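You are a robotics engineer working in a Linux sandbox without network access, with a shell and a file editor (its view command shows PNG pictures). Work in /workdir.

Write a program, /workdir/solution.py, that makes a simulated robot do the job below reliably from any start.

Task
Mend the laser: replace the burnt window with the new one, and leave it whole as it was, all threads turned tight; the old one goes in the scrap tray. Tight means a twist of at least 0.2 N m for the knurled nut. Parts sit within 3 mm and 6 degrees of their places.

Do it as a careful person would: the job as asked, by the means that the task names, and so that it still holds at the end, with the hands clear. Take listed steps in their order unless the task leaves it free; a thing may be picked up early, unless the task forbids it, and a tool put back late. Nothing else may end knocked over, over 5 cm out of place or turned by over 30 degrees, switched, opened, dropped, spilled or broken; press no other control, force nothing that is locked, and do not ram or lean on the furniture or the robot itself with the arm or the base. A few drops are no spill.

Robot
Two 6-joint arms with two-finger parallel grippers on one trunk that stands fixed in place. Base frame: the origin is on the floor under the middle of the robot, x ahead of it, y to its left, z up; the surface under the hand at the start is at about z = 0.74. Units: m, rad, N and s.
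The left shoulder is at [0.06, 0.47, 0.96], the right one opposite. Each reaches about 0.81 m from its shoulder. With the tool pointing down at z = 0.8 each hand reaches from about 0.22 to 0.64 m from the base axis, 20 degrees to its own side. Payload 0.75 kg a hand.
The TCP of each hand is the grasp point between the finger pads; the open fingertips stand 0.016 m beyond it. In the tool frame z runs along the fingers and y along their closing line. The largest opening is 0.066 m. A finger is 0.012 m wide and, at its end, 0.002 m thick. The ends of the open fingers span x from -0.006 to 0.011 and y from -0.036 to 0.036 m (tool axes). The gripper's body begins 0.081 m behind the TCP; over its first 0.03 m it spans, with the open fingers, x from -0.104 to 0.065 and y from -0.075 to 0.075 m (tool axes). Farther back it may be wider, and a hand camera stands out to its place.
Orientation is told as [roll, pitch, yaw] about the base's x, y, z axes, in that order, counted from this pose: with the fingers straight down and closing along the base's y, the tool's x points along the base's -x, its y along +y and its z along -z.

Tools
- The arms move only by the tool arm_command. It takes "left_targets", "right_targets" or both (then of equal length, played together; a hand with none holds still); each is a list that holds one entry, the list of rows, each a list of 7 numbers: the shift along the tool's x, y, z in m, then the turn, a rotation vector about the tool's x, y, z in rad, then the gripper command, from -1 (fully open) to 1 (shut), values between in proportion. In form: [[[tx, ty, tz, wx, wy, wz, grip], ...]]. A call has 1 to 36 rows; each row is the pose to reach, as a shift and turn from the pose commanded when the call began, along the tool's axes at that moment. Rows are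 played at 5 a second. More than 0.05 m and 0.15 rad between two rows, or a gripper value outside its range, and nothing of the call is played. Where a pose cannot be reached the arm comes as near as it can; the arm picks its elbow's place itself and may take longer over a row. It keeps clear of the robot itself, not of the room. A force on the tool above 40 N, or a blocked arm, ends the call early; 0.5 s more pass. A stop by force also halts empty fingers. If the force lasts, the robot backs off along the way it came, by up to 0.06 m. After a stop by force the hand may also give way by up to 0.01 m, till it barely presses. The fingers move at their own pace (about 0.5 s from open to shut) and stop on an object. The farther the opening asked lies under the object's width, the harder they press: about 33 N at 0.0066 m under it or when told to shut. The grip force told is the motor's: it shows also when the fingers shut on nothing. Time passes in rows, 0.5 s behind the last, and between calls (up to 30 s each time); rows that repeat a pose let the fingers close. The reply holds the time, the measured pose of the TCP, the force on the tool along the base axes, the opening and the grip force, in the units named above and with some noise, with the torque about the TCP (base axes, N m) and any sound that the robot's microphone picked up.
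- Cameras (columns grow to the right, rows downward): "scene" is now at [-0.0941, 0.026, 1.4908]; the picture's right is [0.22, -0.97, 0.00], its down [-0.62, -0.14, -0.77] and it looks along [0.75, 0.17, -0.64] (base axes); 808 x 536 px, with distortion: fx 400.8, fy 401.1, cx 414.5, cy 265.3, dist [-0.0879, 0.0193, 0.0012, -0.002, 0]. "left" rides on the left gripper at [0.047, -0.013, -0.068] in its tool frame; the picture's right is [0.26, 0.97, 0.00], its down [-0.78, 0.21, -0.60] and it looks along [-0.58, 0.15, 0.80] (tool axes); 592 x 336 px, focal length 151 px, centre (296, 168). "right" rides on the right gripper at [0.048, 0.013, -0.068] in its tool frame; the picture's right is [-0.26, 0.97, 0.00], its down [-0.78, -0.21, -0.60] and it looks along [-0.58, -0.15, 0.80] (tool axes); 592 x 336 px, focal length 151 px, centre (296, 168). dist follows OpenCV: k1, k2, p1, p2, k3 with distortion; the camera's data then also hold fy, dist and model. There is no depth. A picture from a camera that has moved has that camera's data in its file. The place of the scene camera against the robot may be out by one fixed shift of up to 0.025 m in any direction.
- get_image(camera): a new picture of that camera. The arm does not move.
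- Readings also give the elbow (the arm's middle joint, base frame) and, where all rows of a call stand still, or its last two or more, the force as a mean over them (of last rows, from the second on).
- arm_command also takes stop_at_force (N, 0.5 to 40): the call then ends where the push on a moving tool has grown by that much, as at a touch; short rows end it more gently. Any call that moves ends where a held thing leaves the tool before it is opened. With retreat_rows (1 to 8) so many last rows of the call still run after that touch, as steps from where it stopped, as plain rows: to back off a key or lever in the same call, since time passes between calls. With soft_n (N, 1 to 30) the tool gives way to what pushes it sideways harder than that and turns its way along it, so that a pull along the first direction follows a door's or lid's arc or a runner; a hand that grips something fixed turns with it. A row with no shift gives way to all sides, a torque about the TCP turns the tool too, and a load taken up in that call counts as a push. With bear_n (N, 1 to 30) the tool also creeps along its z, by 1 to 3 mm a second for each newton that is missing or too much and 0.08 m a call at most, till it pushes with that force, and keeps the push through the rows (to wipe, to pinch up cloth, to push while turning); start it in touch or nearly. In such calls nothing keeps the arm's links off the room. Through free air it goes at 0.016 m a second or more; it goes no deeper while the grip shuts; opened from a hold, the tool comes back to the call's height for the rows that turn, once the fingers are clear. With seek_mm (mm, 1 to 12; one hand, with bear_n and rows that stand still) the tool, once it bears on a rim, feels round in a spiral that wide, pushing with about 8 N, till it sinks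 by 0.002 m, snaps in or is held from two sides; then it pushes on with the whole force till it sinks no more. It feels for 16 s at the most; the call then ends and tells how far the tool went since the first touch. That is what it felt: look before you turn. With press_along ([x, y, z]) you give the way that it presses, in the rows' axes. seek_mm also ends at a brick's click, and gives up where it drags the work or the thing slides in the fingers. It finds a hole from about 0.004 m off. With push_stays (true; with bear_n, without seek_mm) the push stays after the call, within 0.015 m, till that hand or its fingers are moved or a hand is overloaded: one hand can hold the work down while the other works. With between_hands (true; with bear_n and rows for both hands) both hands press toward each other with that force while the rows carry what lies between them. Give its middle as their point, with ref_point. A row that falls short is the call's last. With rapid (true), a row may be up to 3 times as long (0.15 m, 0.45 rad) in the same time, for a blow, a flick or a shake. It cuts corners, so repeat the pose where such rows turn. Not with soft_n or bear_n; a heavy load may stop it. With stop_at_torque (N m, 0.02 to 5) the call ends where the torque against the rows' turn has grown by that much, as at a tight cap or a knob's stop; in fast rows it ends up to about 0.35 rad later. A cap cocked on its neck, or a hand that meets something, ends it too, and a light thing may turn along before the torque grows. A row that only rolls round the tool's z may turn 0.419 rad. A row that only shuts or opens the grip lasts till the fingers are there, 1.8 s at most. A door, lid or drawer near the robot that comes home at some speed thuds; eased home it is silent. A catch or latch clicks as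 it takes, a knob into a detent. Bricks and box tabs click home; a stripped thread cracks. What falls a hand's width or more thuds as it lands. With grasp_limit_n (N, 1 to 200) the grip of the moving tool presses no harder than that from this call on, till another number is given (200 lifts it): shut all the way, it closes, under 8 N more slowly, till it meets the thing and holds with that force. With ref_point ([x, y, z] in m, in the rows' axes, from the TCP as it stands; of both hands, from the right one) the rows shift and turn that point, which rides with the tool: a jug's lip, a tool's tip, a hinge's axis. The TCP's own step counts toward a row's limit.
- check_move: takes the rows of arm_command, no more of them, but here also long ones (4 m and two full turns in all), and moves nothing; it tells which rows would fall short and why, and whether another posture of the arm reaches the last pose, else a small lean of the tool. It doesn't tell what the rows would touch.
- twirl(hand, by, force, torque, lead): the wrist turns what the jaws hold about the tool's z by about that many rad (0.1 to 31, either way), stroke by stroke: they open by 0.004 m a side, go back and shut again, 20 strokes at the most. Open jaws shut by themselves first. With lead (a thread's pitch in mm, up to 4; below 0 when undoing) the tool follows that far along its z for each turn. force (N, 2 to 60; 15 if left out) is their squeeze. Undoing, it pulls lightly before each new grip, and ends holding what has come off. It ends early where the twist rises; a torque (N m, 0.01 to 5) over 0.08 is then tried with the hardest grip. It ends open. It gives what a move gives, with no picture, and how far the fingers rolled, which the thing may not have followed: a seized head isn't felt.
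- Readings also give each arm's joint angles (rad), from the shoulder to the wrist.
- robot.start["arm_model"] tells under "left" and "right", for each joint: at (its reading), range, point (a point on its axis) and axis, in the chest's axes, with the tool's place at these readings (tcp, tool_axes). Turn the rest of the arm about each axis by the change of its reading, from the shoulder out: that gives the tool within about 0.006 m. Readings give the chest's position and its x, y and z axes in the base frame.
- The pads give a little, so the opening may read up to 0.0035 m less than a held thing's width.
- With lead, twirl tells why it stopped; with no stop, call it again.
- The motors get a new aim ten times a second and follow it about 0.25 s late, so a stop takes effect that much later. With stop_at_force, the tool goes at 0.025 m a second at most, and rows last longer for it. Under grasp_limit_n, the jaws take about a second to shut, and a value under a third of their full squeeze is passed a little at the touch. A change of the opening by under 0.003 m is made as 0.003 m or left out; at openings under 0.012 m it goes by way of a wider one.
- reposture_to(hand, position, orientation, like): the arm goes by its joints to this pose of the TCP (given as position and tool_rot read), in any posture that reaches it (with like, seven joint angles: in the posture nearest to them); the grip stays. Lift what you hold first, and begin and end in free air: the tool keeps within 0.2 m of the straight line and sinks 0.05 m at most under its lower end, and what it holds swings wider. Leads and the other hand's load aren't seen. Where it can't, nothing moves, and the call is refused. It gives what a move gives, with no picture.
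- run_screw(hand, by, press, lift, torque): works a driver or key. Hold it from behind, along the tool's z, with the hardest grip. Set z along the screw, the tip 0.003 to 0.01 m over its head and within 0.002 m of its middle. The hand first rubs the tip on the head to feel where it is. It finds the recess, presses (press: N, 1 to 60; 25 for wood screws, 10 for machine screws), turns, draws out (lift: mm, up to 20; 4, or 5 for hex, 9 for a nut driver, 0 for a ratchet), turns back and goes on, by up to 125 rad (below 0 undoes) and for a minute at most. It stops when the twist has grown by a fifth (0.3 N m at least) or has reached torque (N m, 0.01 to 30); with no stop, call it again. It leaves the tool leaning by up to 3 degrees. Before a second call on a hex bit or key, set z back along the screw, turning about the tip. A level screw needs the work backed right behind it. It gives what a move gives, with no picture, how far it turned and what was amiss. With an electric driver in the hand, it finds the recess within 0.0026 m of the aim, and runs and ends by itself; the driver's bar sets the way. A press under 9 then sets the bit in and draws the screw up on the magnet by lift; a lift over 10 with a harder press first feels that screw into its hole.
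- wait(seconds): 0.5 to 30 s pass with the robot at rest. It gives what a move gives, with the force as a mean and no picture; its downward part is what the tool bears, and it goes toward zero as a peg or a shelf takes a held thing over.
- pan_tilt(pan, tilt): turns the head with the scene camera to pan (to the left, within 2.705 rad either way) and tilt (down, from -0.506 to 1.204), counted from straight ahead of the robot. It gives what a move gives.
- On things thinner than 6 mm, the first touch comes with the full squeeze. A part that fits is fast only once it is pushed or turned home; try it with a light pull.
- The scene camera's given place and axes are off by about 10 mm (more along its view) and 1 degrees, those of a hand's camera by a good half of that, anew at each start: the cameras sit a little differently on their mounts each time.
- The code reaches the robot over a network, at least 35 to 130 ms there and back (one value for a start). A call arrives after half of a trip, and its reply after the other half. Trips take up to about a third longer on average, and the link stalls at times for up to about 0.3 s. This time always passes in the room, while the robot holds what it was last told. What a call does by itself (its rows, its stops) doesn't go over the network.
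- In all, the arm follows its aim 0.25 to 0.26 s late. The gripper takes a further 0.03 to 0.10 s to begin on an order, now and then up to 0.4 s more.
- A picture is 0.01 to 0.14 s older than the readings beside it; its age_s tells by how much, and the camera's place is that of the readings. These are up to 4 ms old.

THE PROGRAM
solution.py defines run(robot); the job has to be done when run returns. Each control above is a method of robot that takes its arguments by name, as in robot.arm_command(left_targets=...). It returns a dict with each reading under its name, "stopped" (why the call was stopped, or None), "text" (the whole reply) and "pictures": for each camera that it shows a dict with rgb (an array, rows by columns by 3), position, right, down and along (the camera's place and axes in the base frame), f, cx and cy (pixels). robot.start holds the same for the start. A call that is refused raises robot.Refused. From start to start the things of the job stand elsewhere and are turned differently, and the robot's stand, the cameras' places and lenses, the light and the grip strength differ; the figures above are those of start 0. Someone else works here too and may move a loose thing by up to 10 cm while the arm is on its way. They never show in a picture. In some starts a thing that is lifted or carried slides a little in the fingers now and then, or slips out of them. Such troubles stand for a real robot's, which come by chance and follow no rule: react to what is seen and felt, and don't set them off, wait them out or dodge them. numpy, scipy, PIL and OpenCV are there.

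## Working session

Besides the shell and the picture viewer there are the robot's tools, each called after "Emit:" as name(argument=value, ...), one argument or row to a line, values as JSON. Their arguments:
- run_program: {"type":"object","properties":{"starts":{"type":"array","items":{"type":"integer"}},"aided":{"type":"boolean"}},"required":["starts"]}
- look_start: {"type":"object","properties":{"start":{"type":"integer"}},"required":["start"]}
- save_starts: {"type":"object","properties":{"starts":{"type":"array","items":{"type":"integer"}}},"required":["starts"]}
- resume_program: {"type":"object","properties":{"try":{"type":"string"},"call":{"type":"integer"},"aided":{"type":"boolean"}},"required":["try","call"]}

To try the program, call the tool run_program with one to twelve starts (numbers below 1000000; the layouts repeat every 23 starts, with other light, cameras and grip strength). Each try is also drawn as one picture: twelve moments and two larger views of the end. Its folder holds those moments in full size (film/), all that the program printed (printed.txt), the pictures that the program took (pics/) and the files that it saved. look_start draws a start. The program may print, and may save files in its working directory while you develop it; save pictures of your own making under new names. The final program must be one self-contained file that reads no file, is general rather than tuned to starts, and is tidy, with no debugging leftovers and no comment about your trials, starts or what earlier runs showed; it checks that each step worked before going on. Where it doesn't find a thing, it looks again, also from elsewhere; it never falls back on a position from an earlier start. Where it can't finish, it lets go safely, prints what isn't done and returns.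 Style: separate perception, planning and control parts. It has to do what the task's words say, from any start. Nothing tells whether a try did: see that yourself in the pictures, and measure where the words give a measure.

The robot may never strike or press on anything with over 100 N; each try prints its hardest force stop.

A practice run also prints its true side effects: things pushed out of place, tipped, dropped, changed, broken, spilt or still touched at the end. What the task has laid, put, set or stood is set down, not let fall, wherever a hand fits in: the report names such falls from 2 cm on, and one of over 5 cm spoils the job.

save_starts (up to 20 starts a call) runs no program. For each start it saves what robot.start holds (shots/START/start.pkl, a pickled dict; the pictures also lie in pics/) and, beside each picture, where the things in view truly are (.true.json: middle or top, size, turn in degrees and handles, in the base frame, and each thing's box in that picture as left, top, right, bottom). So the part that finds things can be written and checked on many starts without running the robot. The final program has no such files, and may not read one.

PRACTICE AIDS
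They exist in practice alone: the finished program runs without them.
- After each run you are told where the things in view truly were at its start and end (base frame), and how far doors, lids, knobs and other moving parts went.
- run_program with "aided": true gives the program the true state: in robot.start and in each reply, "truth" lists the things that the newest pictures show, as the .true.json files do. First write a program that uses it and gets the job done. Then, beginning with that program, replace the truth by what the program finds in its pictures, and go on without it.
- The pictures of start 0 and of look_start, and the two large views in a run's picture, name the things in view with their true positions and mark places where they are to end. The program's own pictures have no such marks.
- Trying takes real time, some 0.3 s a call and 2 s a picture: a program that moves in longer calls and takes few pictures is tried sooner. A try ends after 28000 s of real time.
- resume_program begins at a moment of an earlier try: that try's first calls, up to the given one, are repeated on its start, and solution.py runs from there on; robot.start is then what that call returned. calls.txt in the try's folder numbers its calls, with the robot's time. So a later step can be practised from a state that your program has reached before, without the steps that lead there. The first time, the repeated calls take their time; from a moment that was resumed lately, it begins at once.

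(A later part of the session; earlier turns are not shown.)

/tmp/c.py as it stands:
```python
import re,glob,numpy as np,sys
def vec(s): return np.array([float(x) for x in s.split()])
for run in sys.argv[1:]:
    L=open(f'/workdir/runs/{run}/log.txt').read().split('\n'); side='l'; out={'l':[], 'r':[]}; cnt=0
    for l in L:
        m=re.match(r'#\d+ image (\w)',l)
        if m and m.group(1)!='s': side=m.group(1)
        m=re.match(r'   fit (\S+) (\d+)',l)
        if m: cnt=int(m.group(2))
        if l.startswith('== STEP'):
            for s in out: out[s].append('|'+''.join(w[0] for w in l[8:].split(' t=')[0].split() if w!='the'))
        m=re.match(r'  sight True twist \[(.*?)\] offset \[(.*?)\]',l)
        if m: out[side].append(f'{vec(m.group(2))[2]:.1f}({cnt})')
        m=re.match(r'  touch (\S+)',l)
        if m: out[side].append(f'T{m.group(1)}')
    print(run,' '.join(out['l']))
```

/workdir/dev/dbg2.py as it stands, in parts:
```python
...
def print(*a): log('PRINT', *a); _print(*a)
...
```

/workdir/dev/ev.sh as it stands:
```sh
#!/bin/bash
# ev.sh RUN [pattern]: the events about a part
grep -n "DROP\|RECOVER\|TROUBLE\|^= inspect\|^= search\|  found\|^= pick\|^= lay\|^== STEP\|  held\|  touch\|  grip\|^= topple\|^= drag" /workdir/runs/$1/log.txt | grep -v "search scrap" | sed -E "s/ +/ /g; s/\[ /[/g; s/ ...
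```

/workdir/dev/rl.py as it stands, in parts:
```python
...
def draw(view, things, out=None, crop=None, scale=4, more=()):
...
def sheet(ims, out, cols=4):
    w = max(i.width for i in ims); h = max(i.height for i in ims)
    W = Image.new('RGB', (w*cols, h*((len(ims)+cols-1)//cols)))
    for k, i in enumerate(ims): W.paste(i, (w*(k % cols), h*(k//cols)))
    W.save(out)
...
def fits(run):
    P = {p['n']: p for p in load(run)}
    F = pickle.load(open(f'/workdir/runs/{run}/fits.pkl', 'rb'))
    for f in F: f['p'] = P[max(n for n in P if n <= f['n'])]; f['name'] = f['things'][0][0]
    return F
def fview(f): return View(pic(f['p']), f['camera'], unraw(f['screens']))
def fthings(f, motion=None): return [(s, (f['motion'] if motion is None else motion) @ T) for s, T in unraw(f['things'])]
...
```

Emit:
run_program(
  starts=[365,366,367,368,369,370,371,372,373,374,375,376],
)

```text
start 365: the program ran to its end; ended at 1364 s after 743 calls; force stops 0; side effects: none; picture: runs/056_start365/film.png
truly, at the start (base frame, m): new window middle [0.312, -0.013, 0.746], turned -138.0 degrees; air jet block middle [0.443, 0.11, 0.84], turned -90.0 degrees; copper nozzle middle [0.443, 0.11, 0.865], turned -90.0 degrees; knurled nut middle [0.443, 0.158, 0.868], turned -90.0 degrees; knurled nut middle [0.443, 0.062, 0.868], turned -90.0 degrees; burnt window middle [0.443, 0.11, 0.826], turned -90.0 degrees; scrap tray top [0.448, 0.38, 0.744], turned -90.0 degrees; clean pad middle [0.428, -0.14, 0.742], turned -90.0 degrees
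truly, at the end (base frame, m): new window middle [0.443, 0.109, 0.826], turned 90.0 degrees; air jet block middle [0.443, 0.109, 0.84], turned -90.0 degrees; copper nozzle middle [0.444, 0.11, 0.865], turned -90.0 degrees; knurled nut middle [0.443, 0.158, 0.868], turned 16.0 degrees; knurled nut middle [0.443, 0.062, 0.868], turned 12.0 degrees; burnt window middle [0.451, 0.38, 0.75], turned -91.0 degrees; scrap tray top [0.448, 0.38, 0.744], turned -90.0 degrees; scrap tray middle [0.448, 0.38, 0.755], turned -90.0 degrees; clean pad middle [0.428, -0.14, 0.742], turned -90.0 degrees
Could not yet put on the new window: it slipped out of the fingers.
Could not yet put on the new window: the new window is not where it was.
The laser is mended, and the burnt window lies in the scrap tray.

start 366: the program ran to its end; ended at 1242 s after 725 calls; force stops 0; side effects: none; picture: runs/056_start366/film.png
truly, at the start (base frame, m): new window middle [0.333, -0.001, 0.75], turned -123.0 degrees; air jet block middle [0.493, 0.11, 0.84], turned -90.0 degrees; copper nozzle middle [0.493, 0.11, 0.865], turned -90.0 degrees; knurled nut middle [0.493, 0.158, 0.868], turned -90.0 degrees; knurled nut middle [0.493, 0.062, 0.868], turned -90.0 degrees; burnt window middle [0.493, 0.11, 0.826], turned -90.0 degrees; scrap tray top [0.498, 0.38, 0.744], turned -90.0 degrees; clean pad middle [0.337, -0.055, 0.742], turned -94.0 degrees
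truly, at the end (base frame, m): new window middle [0.494, 0.109, 0.826], turned -90.0 degrees; air jet block middle [0.494, 0.109, 0.84], turned -90.0 degrees; copper nozzle middle [0.494, 0.109, 0.865], turned -90.0 degrees; knurled nut middle [0.493, 0.158, 0.868], turned 44.0 degrees; knurled nut middle [0.493, 0.062, 0.868], turned 47.0 degrees; burnt window middle [0.501, 0.381, 0.75], turned -90.0 degrees; scrap tray top [0.498, 0.38, 0.744], turned -90.0 degrees; scrap tray middle [0.498, 0.38, 0.755], turned -90.0 degrees
The laser is mended, and the burnt window lies in the scrap tray.

start 367: the program ran to its end; ended at 1317 s after 758 calls; force stops 0; side effects: none; picture: runs/056_start367/film.png
truly, at the start (base frame, m): new window middle [0.438, -0.294, 0.75], turned 135.0 degrees; air jet block middle [0.443, 0.01, 0.84], turned -90.0 degrees; copper nozzle middle [0.443, 0.01, 0.865], turned -90.0 degrees; knurled nut middle [0.443, 0.058, 0.868], turned -90.0 degrees; knurled nut middle [0.443, -0.038, 0.868], turned -90.0 degrees; burnt window middle [0.443, 0.01, 0.826], turned -90.0 degrees; scrap tray top [0.448, 0.28, 0.744], turned -90.0 degrees; clean pad middle [0.409, -0.257, 0.742], turned -104.0 degrees; scrap tray middle [0.448, 0.28, 0.755], turned -90.0 degrees; leaflet middle [0.674, -0.11, 0.873], turned -83.0 degrees
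truly, at the end (base frame, m): new window middle [0.444, 0.009, 0.826], turned 90.0 degrees; air jet block middle [0.444, 0.009, 0.84], turned -90.0 degrees; copper nozzle middle [0.444, 0.009, 0.865], turned -90.0 degrees; knurled nut middle [0.443, 0.058, 0.868], turned 28.0 degrees; knurled nut middle [0.443, -0.038, 0.868], turned 29.0 degrees; burnt window middle [0.45, 0.281, 0.75], turned -89.0 degrees; scrap tray top [0.447, 0.281, 0.744], turned -90.0 degrees; clean pad middle [0.409, -0.257, 0.742], turned -104.0 degrees; scrap tray middle [0.447, 0.281, 0.755], turned -90.0 degrees
The laser is mended, and the burnt window lies in the scrap tray.

start 368: the program ran to its end; ended at 1423 s after 762 calls; force stops 0; side effects: none; picture: runs/056_start368/film.png
truly, at the start (base frame, m): new window middle [0.55, -0.143, 0.746], turned 44.0 degrees; air jet block middle [0.443, 0.01, 0.84], turned -90.0 degrees; copper nozzle middle [0.443, 0.01, 0.865], turned -90.0 degrees; knurled nut middle [0.443, 0.058, 0.868], turned -90.0 degrees; knurled nut middle [0.443, -0.038, 0.868], turned -90.0 degrees; burnt window middle [0.443, 0.01, 0.826], turned -90.0 degrees; scrap tray top [0.448, 0.28, 0.744], turned -90.0 degrees; clean pad middle [0.428, -0.24, 0.742], turned -90.0 degrees; scrap tray middle [0.448, 0.28, 0.755], turned -90.0 degrees
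truly, at the end (base frame, m): new window middle [0.444, 0.009, 0.826], turned -90.0 degrees; air jet block middle [0.444, 0.009, 0.84], turned -90.0 degrees; copper nozzle middle [0.444, 0.009, 0.865], turned -90.0 degrees; knurled nut middle [0.443, 0.058, 0.868], turned 30.0 degrees; knurled nut middle [0.443, -0.038, 0.868], turned 30.0 degrees; burnt window middle [0.449, 0.281, 0.75], turned -90.0 degrees; scrap tray top [0.448, 0.28, 0.744], turned -90.0 degrees; scrap tray middle [0.448, 0.28, 0.755], turned -90.0 degrees; clean pad middle [0.428, -0.24, 0.742], turned -90.0 degrees
The laser is mended, and the burnt window lies in the scrap tray.

start 369: the program ran to its end; ended at 1375 s after 730 calls; force stops 0; side effects: none; picture: runs/056_start369/film.png
truly, at the start (base frame, m): new window middle [0.503, -0.221, 0.75], turned -97.0 degrees; air jet block middle [0.443, 0.01, 0.84], turned -90.0 degrees; copper nozzle middle [0.443, 0.01, 0.865], turned -90.0 degrees; knurled nut middle [0.443, 0.058, 0.868], turned -90.0 degrees; knurled nut middle [0.443, -0.038, 0.868], turned -90.0 degrees; burnt window middle [0.443, 0.01, 0.826], turned -90.0 degrees; scrap tray top [0.448, 0.28, 0.744], turned -90.0 degrees; clean pad middle [0.451, -0.198, 0.742], turned -79.0 degrees; scrap tray middle [0.448, 0.28, 0.755], turned -90.0 degrees
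truly, at the end (base frame, m): new window middle [0.444, 0.009, 0.826], turned -90.0 degrees; air jet block middle [0.443, 0.01, 0.84], turned -90.0 degrees; copper nozzle middle [0.443, 0.009, 0.865], turned -90.0 degrees; knurled nut middle [0.443, 0.058, 0.868], turned 30.0 degrees; knurled nut middle [0.443, -0.038, 0.868], turned 28.0 degrees; burnt window middle [0.45, 0.281, 0.75], turned -90.0 degrees; scrap tray top [0.448, 0.28, 0.744], turned -90.0 degrees; scrap tray middle [0.448, 0.28, 0.755], turned -90.0 degrees; clean pad middle [0.45, -0.198, 0.742], turned -79.0 degrees
The laser is mended, and the burnt window lies in the scrap tray.

start 370: the program ran to its end; ended at 1397 s after 755 calls; force stops 0; side effects: none; picture: runs/056_start370/film.png
truly, at the start (base frame, m): new window middle [0.322, -0.173, 0.75], turned 57.0 degrees; air jet block middle [0.443, 0.01, 0.84], turned -90.0 degrees; copper nozzle middle [0.443, 0.01, 0.865], turned -90.0 degrees; knurled nut middle [0.443, 0.058, 0.868], turned -90.0 degrees; knurled nut middle [0.443, -0.038, 0.868], turned -90.0 degrees; burnt window middle [0.443, 0.01, 0.826], turned -90.0 degrees; scrap tray top [0.448, 0.28, 0.744], turned -90.0 degrees; clean pad middle [0.318, -0.115, 0.742], turned -92.0 degrees; scrap tray middle [0.448, 0.28, 0.755], turned -90.0 degrees
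truly, at the end (base frame, m): new window middle [0.444, 0.01, 0.826], turned 90.0 degrees; air jet block middle [0.444, 0.009, 0.84], turned -90.0 degrees; copper nozzle middle [0.444, 0.009, 0.865], turned -90.0 degrees; knurled nut middle [0.443, 0.058, 0.868], turned 31.0 degrees; knurled nut middle [0.443, -0.038, 0.868], turned 29.0 degrees; burnt window middle [0.448, 0.282, 0.75], turned -89.0 degrees; scrap tray top [0.448, 0.28, 0.744], turned -90.0 degrees; scrap tray middle [0.448, 0.28, 0.755], turned -90.0 degrees; clean pad middle [0.318, -0.115, 0.742], turned -92.0 degrees
The laser is mended, and the burnt window lies in the scrap tray.

start 371: the program ran to its end; ended at 1386 s after 765 calls; force stops 0; side effects: none; picture: runs/056_start371/film.png
truly, at the start (base frame, m): new window middle [0.496, -0.104, 0.746], turned 8.0 degrees; air jet block middle [0.443, 0.01, 0.84], turned -90.0 degrees; copper nozzle middle [0.443, 0.01, 0.865], turned -90.0 degrees; knurled nut middle [0.443, 0.058, 0.868], turned -90.0 degrees; knurled nut middle [0.443, -0.038, 0.868], turned -90.0 degrees; burnt window middle [0.443, 0.01, 0.826], turned -90.0 degrees; scrap tray top [0.448, 0.28, 0.744], turned -90.0 degrees; clean pad middle [0.428, -0.24, 0.742], turned -90.0 degrees; scrap tray middle [0.448, 0.28, 0.755], turned -90.0 degrees
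truly, at the end (base frame, m): new window middle [0.444, 0.009, 0.826], turned 90.0 degrees; air jet block middle [0.444, 0.009, 0.84], turned -90.0 degrees; copper nozzle middle [0.444, 0.009, 0.865], turned -90.0 degrees; knurled nut middle [0.443, 0.058, 0.868], turned 29.0 degrees; knurled nut middle [0.443, -0.038, 0.868], turned 26.0 degrees; burnt window middle [0.45, 0.28, 0.75], turned -92.0 degrees; scrap tray top [0.448, 0.28, 0.744], turned -90.0 degrees; scrap tray middle [0.448, 0.28, 0.755], turned -90.0 degrees; clean pad middle [0.428, -0.24, 0.742], turned -90.0 degrees
The laser is mended, and the burnt window lies in the scrap tray.

start 372: the program ran to its end; ended at 899 s after 514 calls; force stops 0; side effects: none; picture: runs/056_start372/film.png
truly, at the start (base frame, m): new window middle [0.439, -0.178, 0.75], turned 43.0 degrees; air jet block middle [0.443, 0.01, 0.84], turned -90.0 degrees; copper nozzle middle [0.443, 0.01, 0.865], turned -90.0 degrees; knurled nut middle [0.443, 0.058, 0.868], turned -90.0 degrees; knurled nut middle [0.443, -0.038, 0.868], turned -90.0 degrees; burnt window middle [0.443, 0.01, 0.826], turned -90.0 degrees; scrap tray top [0.448, 0.28, 0.744], turned -90.0 degrees; scrap tray middle [0.448, 0.28, 0.755], turned -90.0 degrees; clean pad middle [0.429, -0.265, 0.742], turned -99.0 degrees
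truly, at the end (base frame, m): new window middle [0.444, 0.01, 0.826], turned -90.0 degrees; air jet block middle [0.443, 0.01, 0.84], turned -90.0 degrees; copper nozzle middle [0.328, 0.328, 0.758], turned -92.0 degrees; knurled nut middle [0.39, 0.156, 0.753], turned 103.0 degrees; knurled nut middle [0.422, -0.132, 0.753], turned -168.0 degrees; burnt window middle [0.45, 0.279, 0.75], turned -91.0 degrees; scrap tray top [0.448, 0.28, 0.744], turned -90.0 degrees; scrap tray middle [0.448, 0.28, 0.755], turned -90.0 degrees; clean pad middle [0.429, -0.265, 0.742], turned -99.0 degrees
Could not yet take off the air jet block: it slipped out of the fingers.
Could not yet put on the air jet block: the air jet block does not go down to its seat.
Could not yet put on the air jet block: there is no room for the air jet block.
Could not yet put on the air jet block: there is no room for the air jet block.
Could not yet put on the air jet block: there is no room for the air jet block.
Could not yet put on the air jet block: there is no room for the air jet block.
Stopped: there is no room for the air jet block. Not done: put on the air jet block; put on the nozzle; screw the left nut tight; screw the right nut tight; leave the burnt window in the scrap tray.
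While clearing away: there is no room for the air jet block.

start 373: the program ran to its end; ended at 1247 s after 729 calls; force stops 0; side effects: none; picture: runs/056_start373/film.png
truly, at the start (base frame, m): new window middle [0.42, -0.211, 0.75], turned -36.0 degrees; air jet block middle [0.493, 0.11, 0.84], turned -90.0 degrees; copper nozzle middle [0.493, 0.11, 0.865], turned -90.0 degrees; knurled nut middle [0.493, 0.158, 0.868], turned -90.0 degrees; knurled nut middle [0.493, 0.062, 0.868], turned -90.0 degrees; burnt window middle [0.493, 0.11, 0.826], turned -90.0 degrees; scrap tray top [0.498, 0.38, 0.744], turned -90.0 degrees; scrap tray middle [0.498, 0.38, 0.755], turned -90.0 degrees; clean pad middle [0.47, -0.188, 0.742], turned -123.0 degrees; leaflet middle [0.755, 0.147, 0.873], turned -73.0 degrees
truly, at the end (base frame, m): new window middle [0.494, 0.109, 0.826], turned -90.0 degrees; air jet block middle [0.494, 0.109, 0.84], turned -90.0 degrees; copper nozzle middle [0.494, 0.109, 0.865], turned -90.0 degrees; knurled nut middle [0.493, 0.158, 0.868], turned 31.0 degrees; knurled nut middle [0.493, 0.062, 0.868], turned 45.0 degrees; burnt window middle [0.501, 0.382, 0.75], turned -91.0 degrees; scrap tray top [0.498, 0.38, 0.744], turned -90.0 degrees; scrap tray middle [0.498, 0.38, 0.755], turned -90.0 degrees; clean pad middle [0.47, -0.188, 0.742], turned -123.0 degrees
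The laser is mended, and the burnt window lies in the scrap tray.

start 374: the program ran to its end; ended at 1316 s after 753 calls; force stops 0; side effects: none; picture: runs/056_start374/film.png
truly, at the start (base frame, m): new window middle [0.533, -0.06, 0.75], turned -177.0 degrees; air jet block middle [0.493, 0.11, 0.84], turned -90.0 degrees; copper nozzle middle [0.493, 0.11, 0.865], turned -90.0 degrees; knurled nut middle [0.493, 0.158, 0.868], turned -90.0 degrees; knurled nut middle [0.493, 0.062, 0.868], turned -90.0 degrees; burnt window middle [0.493, 0.11, 0.826], turned -90.0 degrees; scrap tray top [0.498, 0.38, 0.744], turned -90.0 degrees; clean pad middle [0.539, -0.105, 0.742], turned -58.0 degrees
truly, at the end (base frame, m): new window middle [0.494, 0.11, 0.826], turned -90.0 degrees; air jet block middle [0.494, 0.109, 0.84], turned -90.0 degrees; copper nozzle middle [0.494, 0.109, 0.865], turned -90.0 degrees; knurled nut middle [0.493, 0.158, 0.868], turned 30.0 degrees; knurled nut middle [0.493, 0.062, 0.868], turned 63.0 degrees; burnt window middle [0.5, 0.383, 0.75], turned -89.0 degrees; scrap tray top [0.498, 0.38, 0.744], turned -90.0 degrees; scrap tray middle [0.498, 0.38, 0.755], turned -90.0 degrees
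Could not yet put on the nozzle: the nozzle is not where it was.
The laser is mended, and the burnt window lies in the scrap tray.

start 375: the program ran to its end; ended at 1382 s after 767 calls; force stops 0; side effects: none; picture: runs/056_start375/film.png
truly, at the start (base frame, m): new window middle [0.509, -0.222, 0.75], turned -152.0 degrees; air jet block middle [0.443, 0.01, 0.84], turned -90.0 degrees; copper nozzle middle [0.443, 0.01, 0.865], turned -90.0 degrees; knurled nut middle [0.443, 0.058, 0.868], turned -90.0 degrees; knurled nut middle [0.443, -0.038, 0.868], turned -90.0 degrees; burnt window middle [0.443, 0.01, 0.826], turned -90.0 degrees; scrap tray top [0.448, 0.28, 0.744], turned -90.0 degrees; scrap tray middle [0.448, 0.28, 0.755], turned -90.0 degrees; clean pad middle [0.523, -0.177, 0.742], turned -89.0 degrees
truly, at the end (base frame, m): new window middle [0.444, 0.009, 0.826], turned 90.0 degrees; air jet block middle [0.444, 0.009, 0.84], turned -90.0 degrees; copper nozzle middle [0.444, 0.009, 0.865], turned -90.0 degrees; knurled nut middle [0.443, 0.058, 0.868], turned 29.0 degrees; knurled nut middle [0.443, -0.038, 0.868], turned 28.0 degrees; burnt window middle [0.449, 0.284, 0.75], turned -89.0 degrees; scrap tray top [0.447, 0.281, 0.744], turned -90.0 degrees; scrap tray middle [0.447, 0.281, 0.755], turned -90.0 degrees
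The laser is mended, and the burnt window lies in the scrap tray.

start 376: the program ran to its end; ended at 1462 s after 774 calls; force stops 0; side effects: none; picture: runs/056_start376/film.png
truly, at the start (base frame, m): new window middle [0.517, -0.035, 0.746], turned 161.0 degrees; air jet block middle [0.443, 0.11, 0.84], turned -90.0 degrees; copper nozzle middle [0.443, 0.11, 0.865], turned -90.0 degrees; knurled nut middle [0.443, 0.158, 0.868], turned -90.0 degrees; knurled nut middle [0.443, 0.062, 0.868], turned -90.0 degrees; burnt window middle [0.443, 0.11, 0.826], turned -90.0 degrees; scrap tray top [0.448, 0.38, 0.744], turned -90.0 degrees; clean pad middle [0.428, -0.14, 0.742], turned -90.0 degrees; scrap tray middle [0.448, 0.38, 0.755], turned -90.0 degrees
truly, at the end (base frame, m): new window middle [0.444, 0.109, 0.826], turned 90.0 degrees; air jet block middle [0.444, 0.109, 0.84], turned -90.0 degrees; copper nozzle middle [0.443, 0.109, 0.865], turned -90.0 degrees; knurled nut middle [0.443, 0.158, 0.868], turned 40.0 degrees; knurled nut middle [0.443, 0.062, 0.868], turned 23.0 degrees; burnt window middle [0.449, 0.383, 0.75], turned -89.0 degrees; scrap tray top [0.448, 0.38, 0.744], turned -90.0 degrees; scrap tray middle [0.448, 0.38, 0.755], turned -90.0 degrees; clean pad middle [0.428, -0.14, 0.742], turned -90.0 degrees
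Could not yet lay the new window ready: it slipped out of the fingers.
Could not yet screw the left nut tight: it slipped out of the fingers.
The laser is mended, and the burnt window lies in the scrap tray.
```

```bash
cd /workdir; W=170 dev/ev.sh 056_start372 | sed -n '/STEP take off the air/,$p' | head -70; python3 /tmp/c.py 056_start372
```

```text
462:== STEP take off the air jet block t=589 real=526
485: grip 43.3 [0.2 0.4 -0.6] 3
488: held [443.7 14.6 832.5] [0.8 -0. -0.7] in [1.5 -0.2 21.3] []
496: held [442.6 15.3 880.6] [0.6 0.4 -1. ] in [1.5 -0.1 21.3] []
504:!! TROUBLE in lay: it slipped out of the fingers
507:-- RECOVER state08_360
538:= search air jet block [222.6 102.1 740. ] [0. 0. -77.] []
541:== STEP put the burnt window into the scrap tray t=664 real=590
559: grip 43.3 [0.3 0.1 -0.6] 3
562: held [443.3 14.5 819.7] [0.7 0.3 -1.6] in [1.8 -0. 21.6] []
571: held [443.6 15.3 875.4] [-0.1 0. -1. ] in [1.8 -0. 21.7] []
582: held [459.4 285.8 798.9] [-0.4 -0.8 -0.6] in [0.3 -0.1 27.4] []
588: held [451.9 280.2 777.4] [0. -0.4 -0.1] in [0.3 -0.2 27.2] []
594: touch -1.4 2
599: found [453.9 280. 743.8] [-0. -0.7 -0.2] []
600:= lay left done in 9
601:= lay_in_tray left done in 17
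603:== STEP put on the new window t=727 real=641
611: found [299.7 -26.5 738.4] [1.1 0.2 -175.9] []
617: found [300.5 -27.1 738.8] [1.3 1.6 -175.7] []
623: grip 43.3 [0.4 0.3 -0.3] 4
627: held [300.9 -26.4 755. ] [1.5 3.2 -175.8] in [3. -0. 21.] []
628:= pick left done in 15
635: held [406.7 14.5 899.7] [0.5 0.9 178.6] in [3. 0. 21.1] []
640: held [408.3 13.2 886.4] [0. 0.5 178.8] in [3. 0. 21.1] []
649: held [425.7 13.1 879.4] [0.1 0.3 178.7] in [3. 0. 21.1] []
657: held [443. 14.8 875.4] [0.2 0.1 178.7] in [3. 0. 21.1] []
668: held [444.5 13.7 858.1] [-0.6 0.4 179.1] in [3. -0. 20.9] []
675: held [443.8 13.5 827.4] [-0.2 -0. 178.4] in [3. -0. 21.] []
678: touch 0.7 2
689:== STEP put on the air jet block t=797 real=695
699: found [221. 94.7 739.9] [0.4 -0.4 -74.7] []
704: found [221.6 93.7 740.5] [1.1 -0.4 -74.4] []
708: grip 43.3 [-0.7 -0.4 0.5] 2
712: held [221.9 94.7 759.4] [1.6 -0.7 -74. ] in [3.3 0.1 20.3] []
713:= pick left done in 14
721: held [408.3 23.8 898.3] [45.1 -0.6 -1.3] in [-4.7 0. 18.4] []
728: held [408. 12.4 889.6] [-0.4 -0.8 -1.7] in [-4.8 0. 18.7] []
736: held [426. 13.7 878.2] [0. -0.2 -1.2] in [-4.7 0. 18.7] []
744: held [443.6 13.5 873.8] [0. 0.1 -1.3] in [-4.7 0. 18.7] []
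757: held [446.1 12.2 871.1] [-1.3 -0.7 -0.8] in [-4.6 0. 18.5] []
765: held [444. 16.6 859.9] [-0.1 -0.2 -0.9] in [-4.7 -0.1 18.6] []
771: held [445.3 14.7 839.1] [-0.3 -0.3 -1. ] in [-4.4 -0.2 18.4] []
773: touch 4.9 1
774:!! TROUBLE in put_on: the air jet block does not go down to its seat
777:-- RECOVER state05_500
784: held [443. 14.2 876.3] [-0.5 -0.2 -1.1] in [-4.5 -0.1 18.6] []
787:-- RECOVER state05_506
790:-- RECOVER state05_507
793:-- RECOVER state05_508
796:-- RECOVER state05_509
056_start372 -3.0(863) -3.7(661) |lnwr |toln -3.7(569) -3.5(511) T-0.1 |torn |ton -5.1(416) -5.0(338) T-1.8 |toajb -4.3(341) -4.6(294) -4.1(246) |pbwist -4.6(417) -4.8(346) T-1.4 |ponw -4.8(126) -4.8(84) -4.8(59) T0.7 -4.5(304) |poajb -4.9(75) -5.0(46) -5.0(34) T4.9
```

```bash
cd /workdir; sed -n '705,730p;766,786p' runs/056_start372/log.txt | cut -c1-190; cat > /tmp/a.py <<'EOF'
exec(open('/workdir/dev/rl.py').read())
F = fits('056_start372')
sel=[f for f in F if f['name']=='BLOCK' and f['n']>450]
print([(f['n'],round(f['score'],2)) for f in sel])
ims=[]
for f in [sel[1],sel[2],sel[4],sel[-2]]:
    v=fview(f)
    im=draw(v, fthings(f), scale=2, crop=(100,0,500,336)); ImageDraw.Draw(im).text((3,3), f"{f['n']} {f['score']:.2f}", fill=(255,0,0)); ims.append(im)
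sheet(ims,'/tmp/a.png',2)
EOF
python3 /tmp/a.py
```

```text
#466 t821 arm l 12r [-2.7  0.4 29. ] g-0.80  p[230.1  96.5 763.5] r[-1.1 17.5 19.3] F[-0.4  2.  -1. ] T[-20. -20.   8.] w60.0 gf0.1  
  settle True 0 [-0.7 -0.5  0.7] [0.  0.2 0.4] st 0.417
#467 t822 arm l 2r [ 0. -0.  0.] g1.00  p[230.1  96.4 763.7] r[-1.2 17.6 19.4] F[ 6.8 -7.5  3.5] T[ 44.  42. -22.] w43.3 gf33.1  
  grip 43.3 [-0.7 -0.4  0.5] 2
#468 t825 arm l 10r [  4.8  -3.2 -23.9] g1.00  p[230.5  97.1 782.9] r[-0.9 17.5 19.6] F[ 2.8 -2.7 -5. ] T[16. 28. -3.] w43.3 gf32.6  
#469 image left
   fit 0.76 94 [0.4 0.  0.4] [-0.1 -0.1 -0.2]
  held [221.9  94.7 759.4] [  1.6  -0.7 -74. ] in [ 3.3  0.1 20.3] []
= pick left done in 14
#470 image scene
#471 t828 arm l 11r [  8.6  -2.3 -24.1] g1.00  p[229.3  97.8 804.2] r[-0.7 17.3 19.4] F[ -4.4   3.1 -11. ] T[-20. -59.  11.] w43.3 gf32.9  
#472 t831 arm l 13r [  33.2   -2.2 -107. ] g1.00  p[231.   97.  921.2] r[-1.8 17.3 19.4] F[-2.2  3.3 -5. ] T[13.  0. -4.] w43.3 gf32.9  
#473 t835 arm l 17r [-139.3 -129.7  -40.3] g1.00  p[410.3  23.6 922.1] r[ 4.1 17.1 94.1] F[-9.7 11.4 -5.8] T[-28. -14.   6.] w43.3 gf33.1  
#474 image left
   fit 0.22 105 [-0.  -0.  -1.4] [-0.  -1.5 -3.2]
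   fit 0.89 104 [45.  -0.5 -0.1] [ 0.1  8.2 -0.2]
  held [408.3  23.8 898.3] [45.1 -0.6 -1.3] in [-4.7  0.  18.4] []
#475 t837 arm l 6r [  3.9   7.1 -26.6] g1.00  p[406.3  28.7 942.5] r[ 4.  16.9 94.1] F[ 14.6 -14.1   1.3] T[25. 17. -5.] w43.3 gf32.6  
#476 t838 arm l 2r [-12.1   2.4  28.1] g1.00  p[402.9  31.2 918.1] r[ 4.  17.  93.7] F[ 10.2 -10.1   0.3] T[30. 15. -2.] w43.3 gf33.2  
#477 t841 arm l 15r [ -1.5 -10.6  12.2] g1.00  p[410.2  26.  907.9] r[ 6.6 62.6 98.5] F[ 6. -6. -2.] T[14. -8.  7.] w43.3 gf32.5  
  settle True 0 [ 0.8  1.6 -3.7] [0.5 0.6 0.4] st 0.440
#478 image left
   fit 0.89 104 [ 0.1 -0.1 -0.2] [ 0.  -0.3 -0.2]
  held [408.   12.4 889.6] [-0.4 -0.8 -1.7] in [-4.8  0.  18.7] []
   fit 0.65 75 [ 0.1 -0.9  0.6] [9.6 0.1 0.2]
  sight True twist [ 2.4 -2.7 -5.2] offset [-11.5   0.2  -4.9]
#495 t865 arm l 10r [-3.4 -2.1  6.4] g1.00  p[456.1  30.6 866.4] r[  7.9  62.  101.1] F[ 0.8  2.3 -3.9] T[-21.  14. -25.] w43.3 gf33.2  
#496 t868 arm l 10r [-5.1 -0.8  3.1] g1.00  p[456.1  29.3 861.2] r[ 6.8 62.1 99.8] F[-1.4  2.9 -2.4] T[-13.   9.  -1.] w43.3 gf32.2  
#497 t870 arm l 9r [-8.4 -0.6  2.8] g1.00  p[457.   29.4 857. ] r[  7.2  62.4 100.3] F[ 3.7  1.4 -1.3] T[-31.  15. -23.] w43.3 gf32.8  
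#498 image left
   fit 0.89 105 [ 0.  -0.   0.1] [0.1 0.  0.3]
  held [445.3  14.7 839.1] [-0.3 -0.3 -1. ] in [-4.4 -0.2 18.4] []
#499 t873 arm l 10r [-6.6  0.2  4. ] g1.00  p[457.2  29.1 855.9] r[  7.7  62.5 101. ] F[-6.1  9.   6.6] T[35.  6. 27.] w43.3 gf32.9  
  touch 4.9 1
!! TROUBLE in put_on: the air jet block does not go down to its seat
PRINT Could not yet put on the air jet block: the air jet block does not go down to its seat.
#500 t874 arm l 1r [-0.  0.  0.] g1.00  p[457.3  29.1 855.9] r[  7.7  62.5 101. ] F[-6.6  9.3  6.1] T[23. 11. 29.] w43.3 gf33.2  
-- RECOVER state05_500
#501 t877 arm l 12r [15.5  2.  -8.4] g1.00  p[455.9  29.9 863. ] r[  8.   61.9 101. ] F[11.6 -7.1 -5.7] T[  1.   2. -30.] w43.3 gf33.0  
#502 t879 arm l 11r [10.6  1.1 -5.2] g1.00  p[455.6  30.8 871.7] r[  7.9  61.8 100.9] F[13.7 -7.4 -5.6] T[ -5.   7. -34.] w43.3 gf32.5  
#503 t882 arm l 11r [12.4 -0.5 -5.4] g1.00  p[455.6  29.4 887. ] r[  7.2  62.2 100.1] F[ 1.8 -1.4 -4.5] T[-5.  1.  0.] w43.3 gf32.8  
#504 t885 arm l 10r [ 8.1 -0.1 -4.4] g1.00  p[454.9  29.  894.4] r[  7.6  62.  100.6] F[ 2.6 -0.9 -4.6] T[-1.  2.  7.] w43.3 gf33.2  
#505 image left
   fit 0.87 105 [-0.6 -0.1 -0.2] [-0.1 -0.1 -0.1]
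  held [443.   14.2 876.3] [-0.5 -0.2 -1.1] in [-4.5 -0.1 18.6] []
PRINT Could not yet put on the air jet block: there is no room for the air jet block.
#506 t886 arm l 1r [0. 0. 0.] g1.00  p[454.6  29.2 894. ] r[  8.   61.8 100.9] F[-2.3  1.8 -5.6] T[ 0. -2. 17.] w43.3 gf32.6  
[(463, np.float64(0.85)), (465, np.float64(0.85)), (469, np.float64(0.76)), (474, np.float64(0.22)), (474, np.float64(0.89)), (478, np.float64(0.89)), (480, np.float64(0.89)), (482, np.float64(0.86)), (489, np.float64(0.86)), (494, np.float64(0.9)), (498, np.float64(0.89)), (505, np.float64(0.87))]
```

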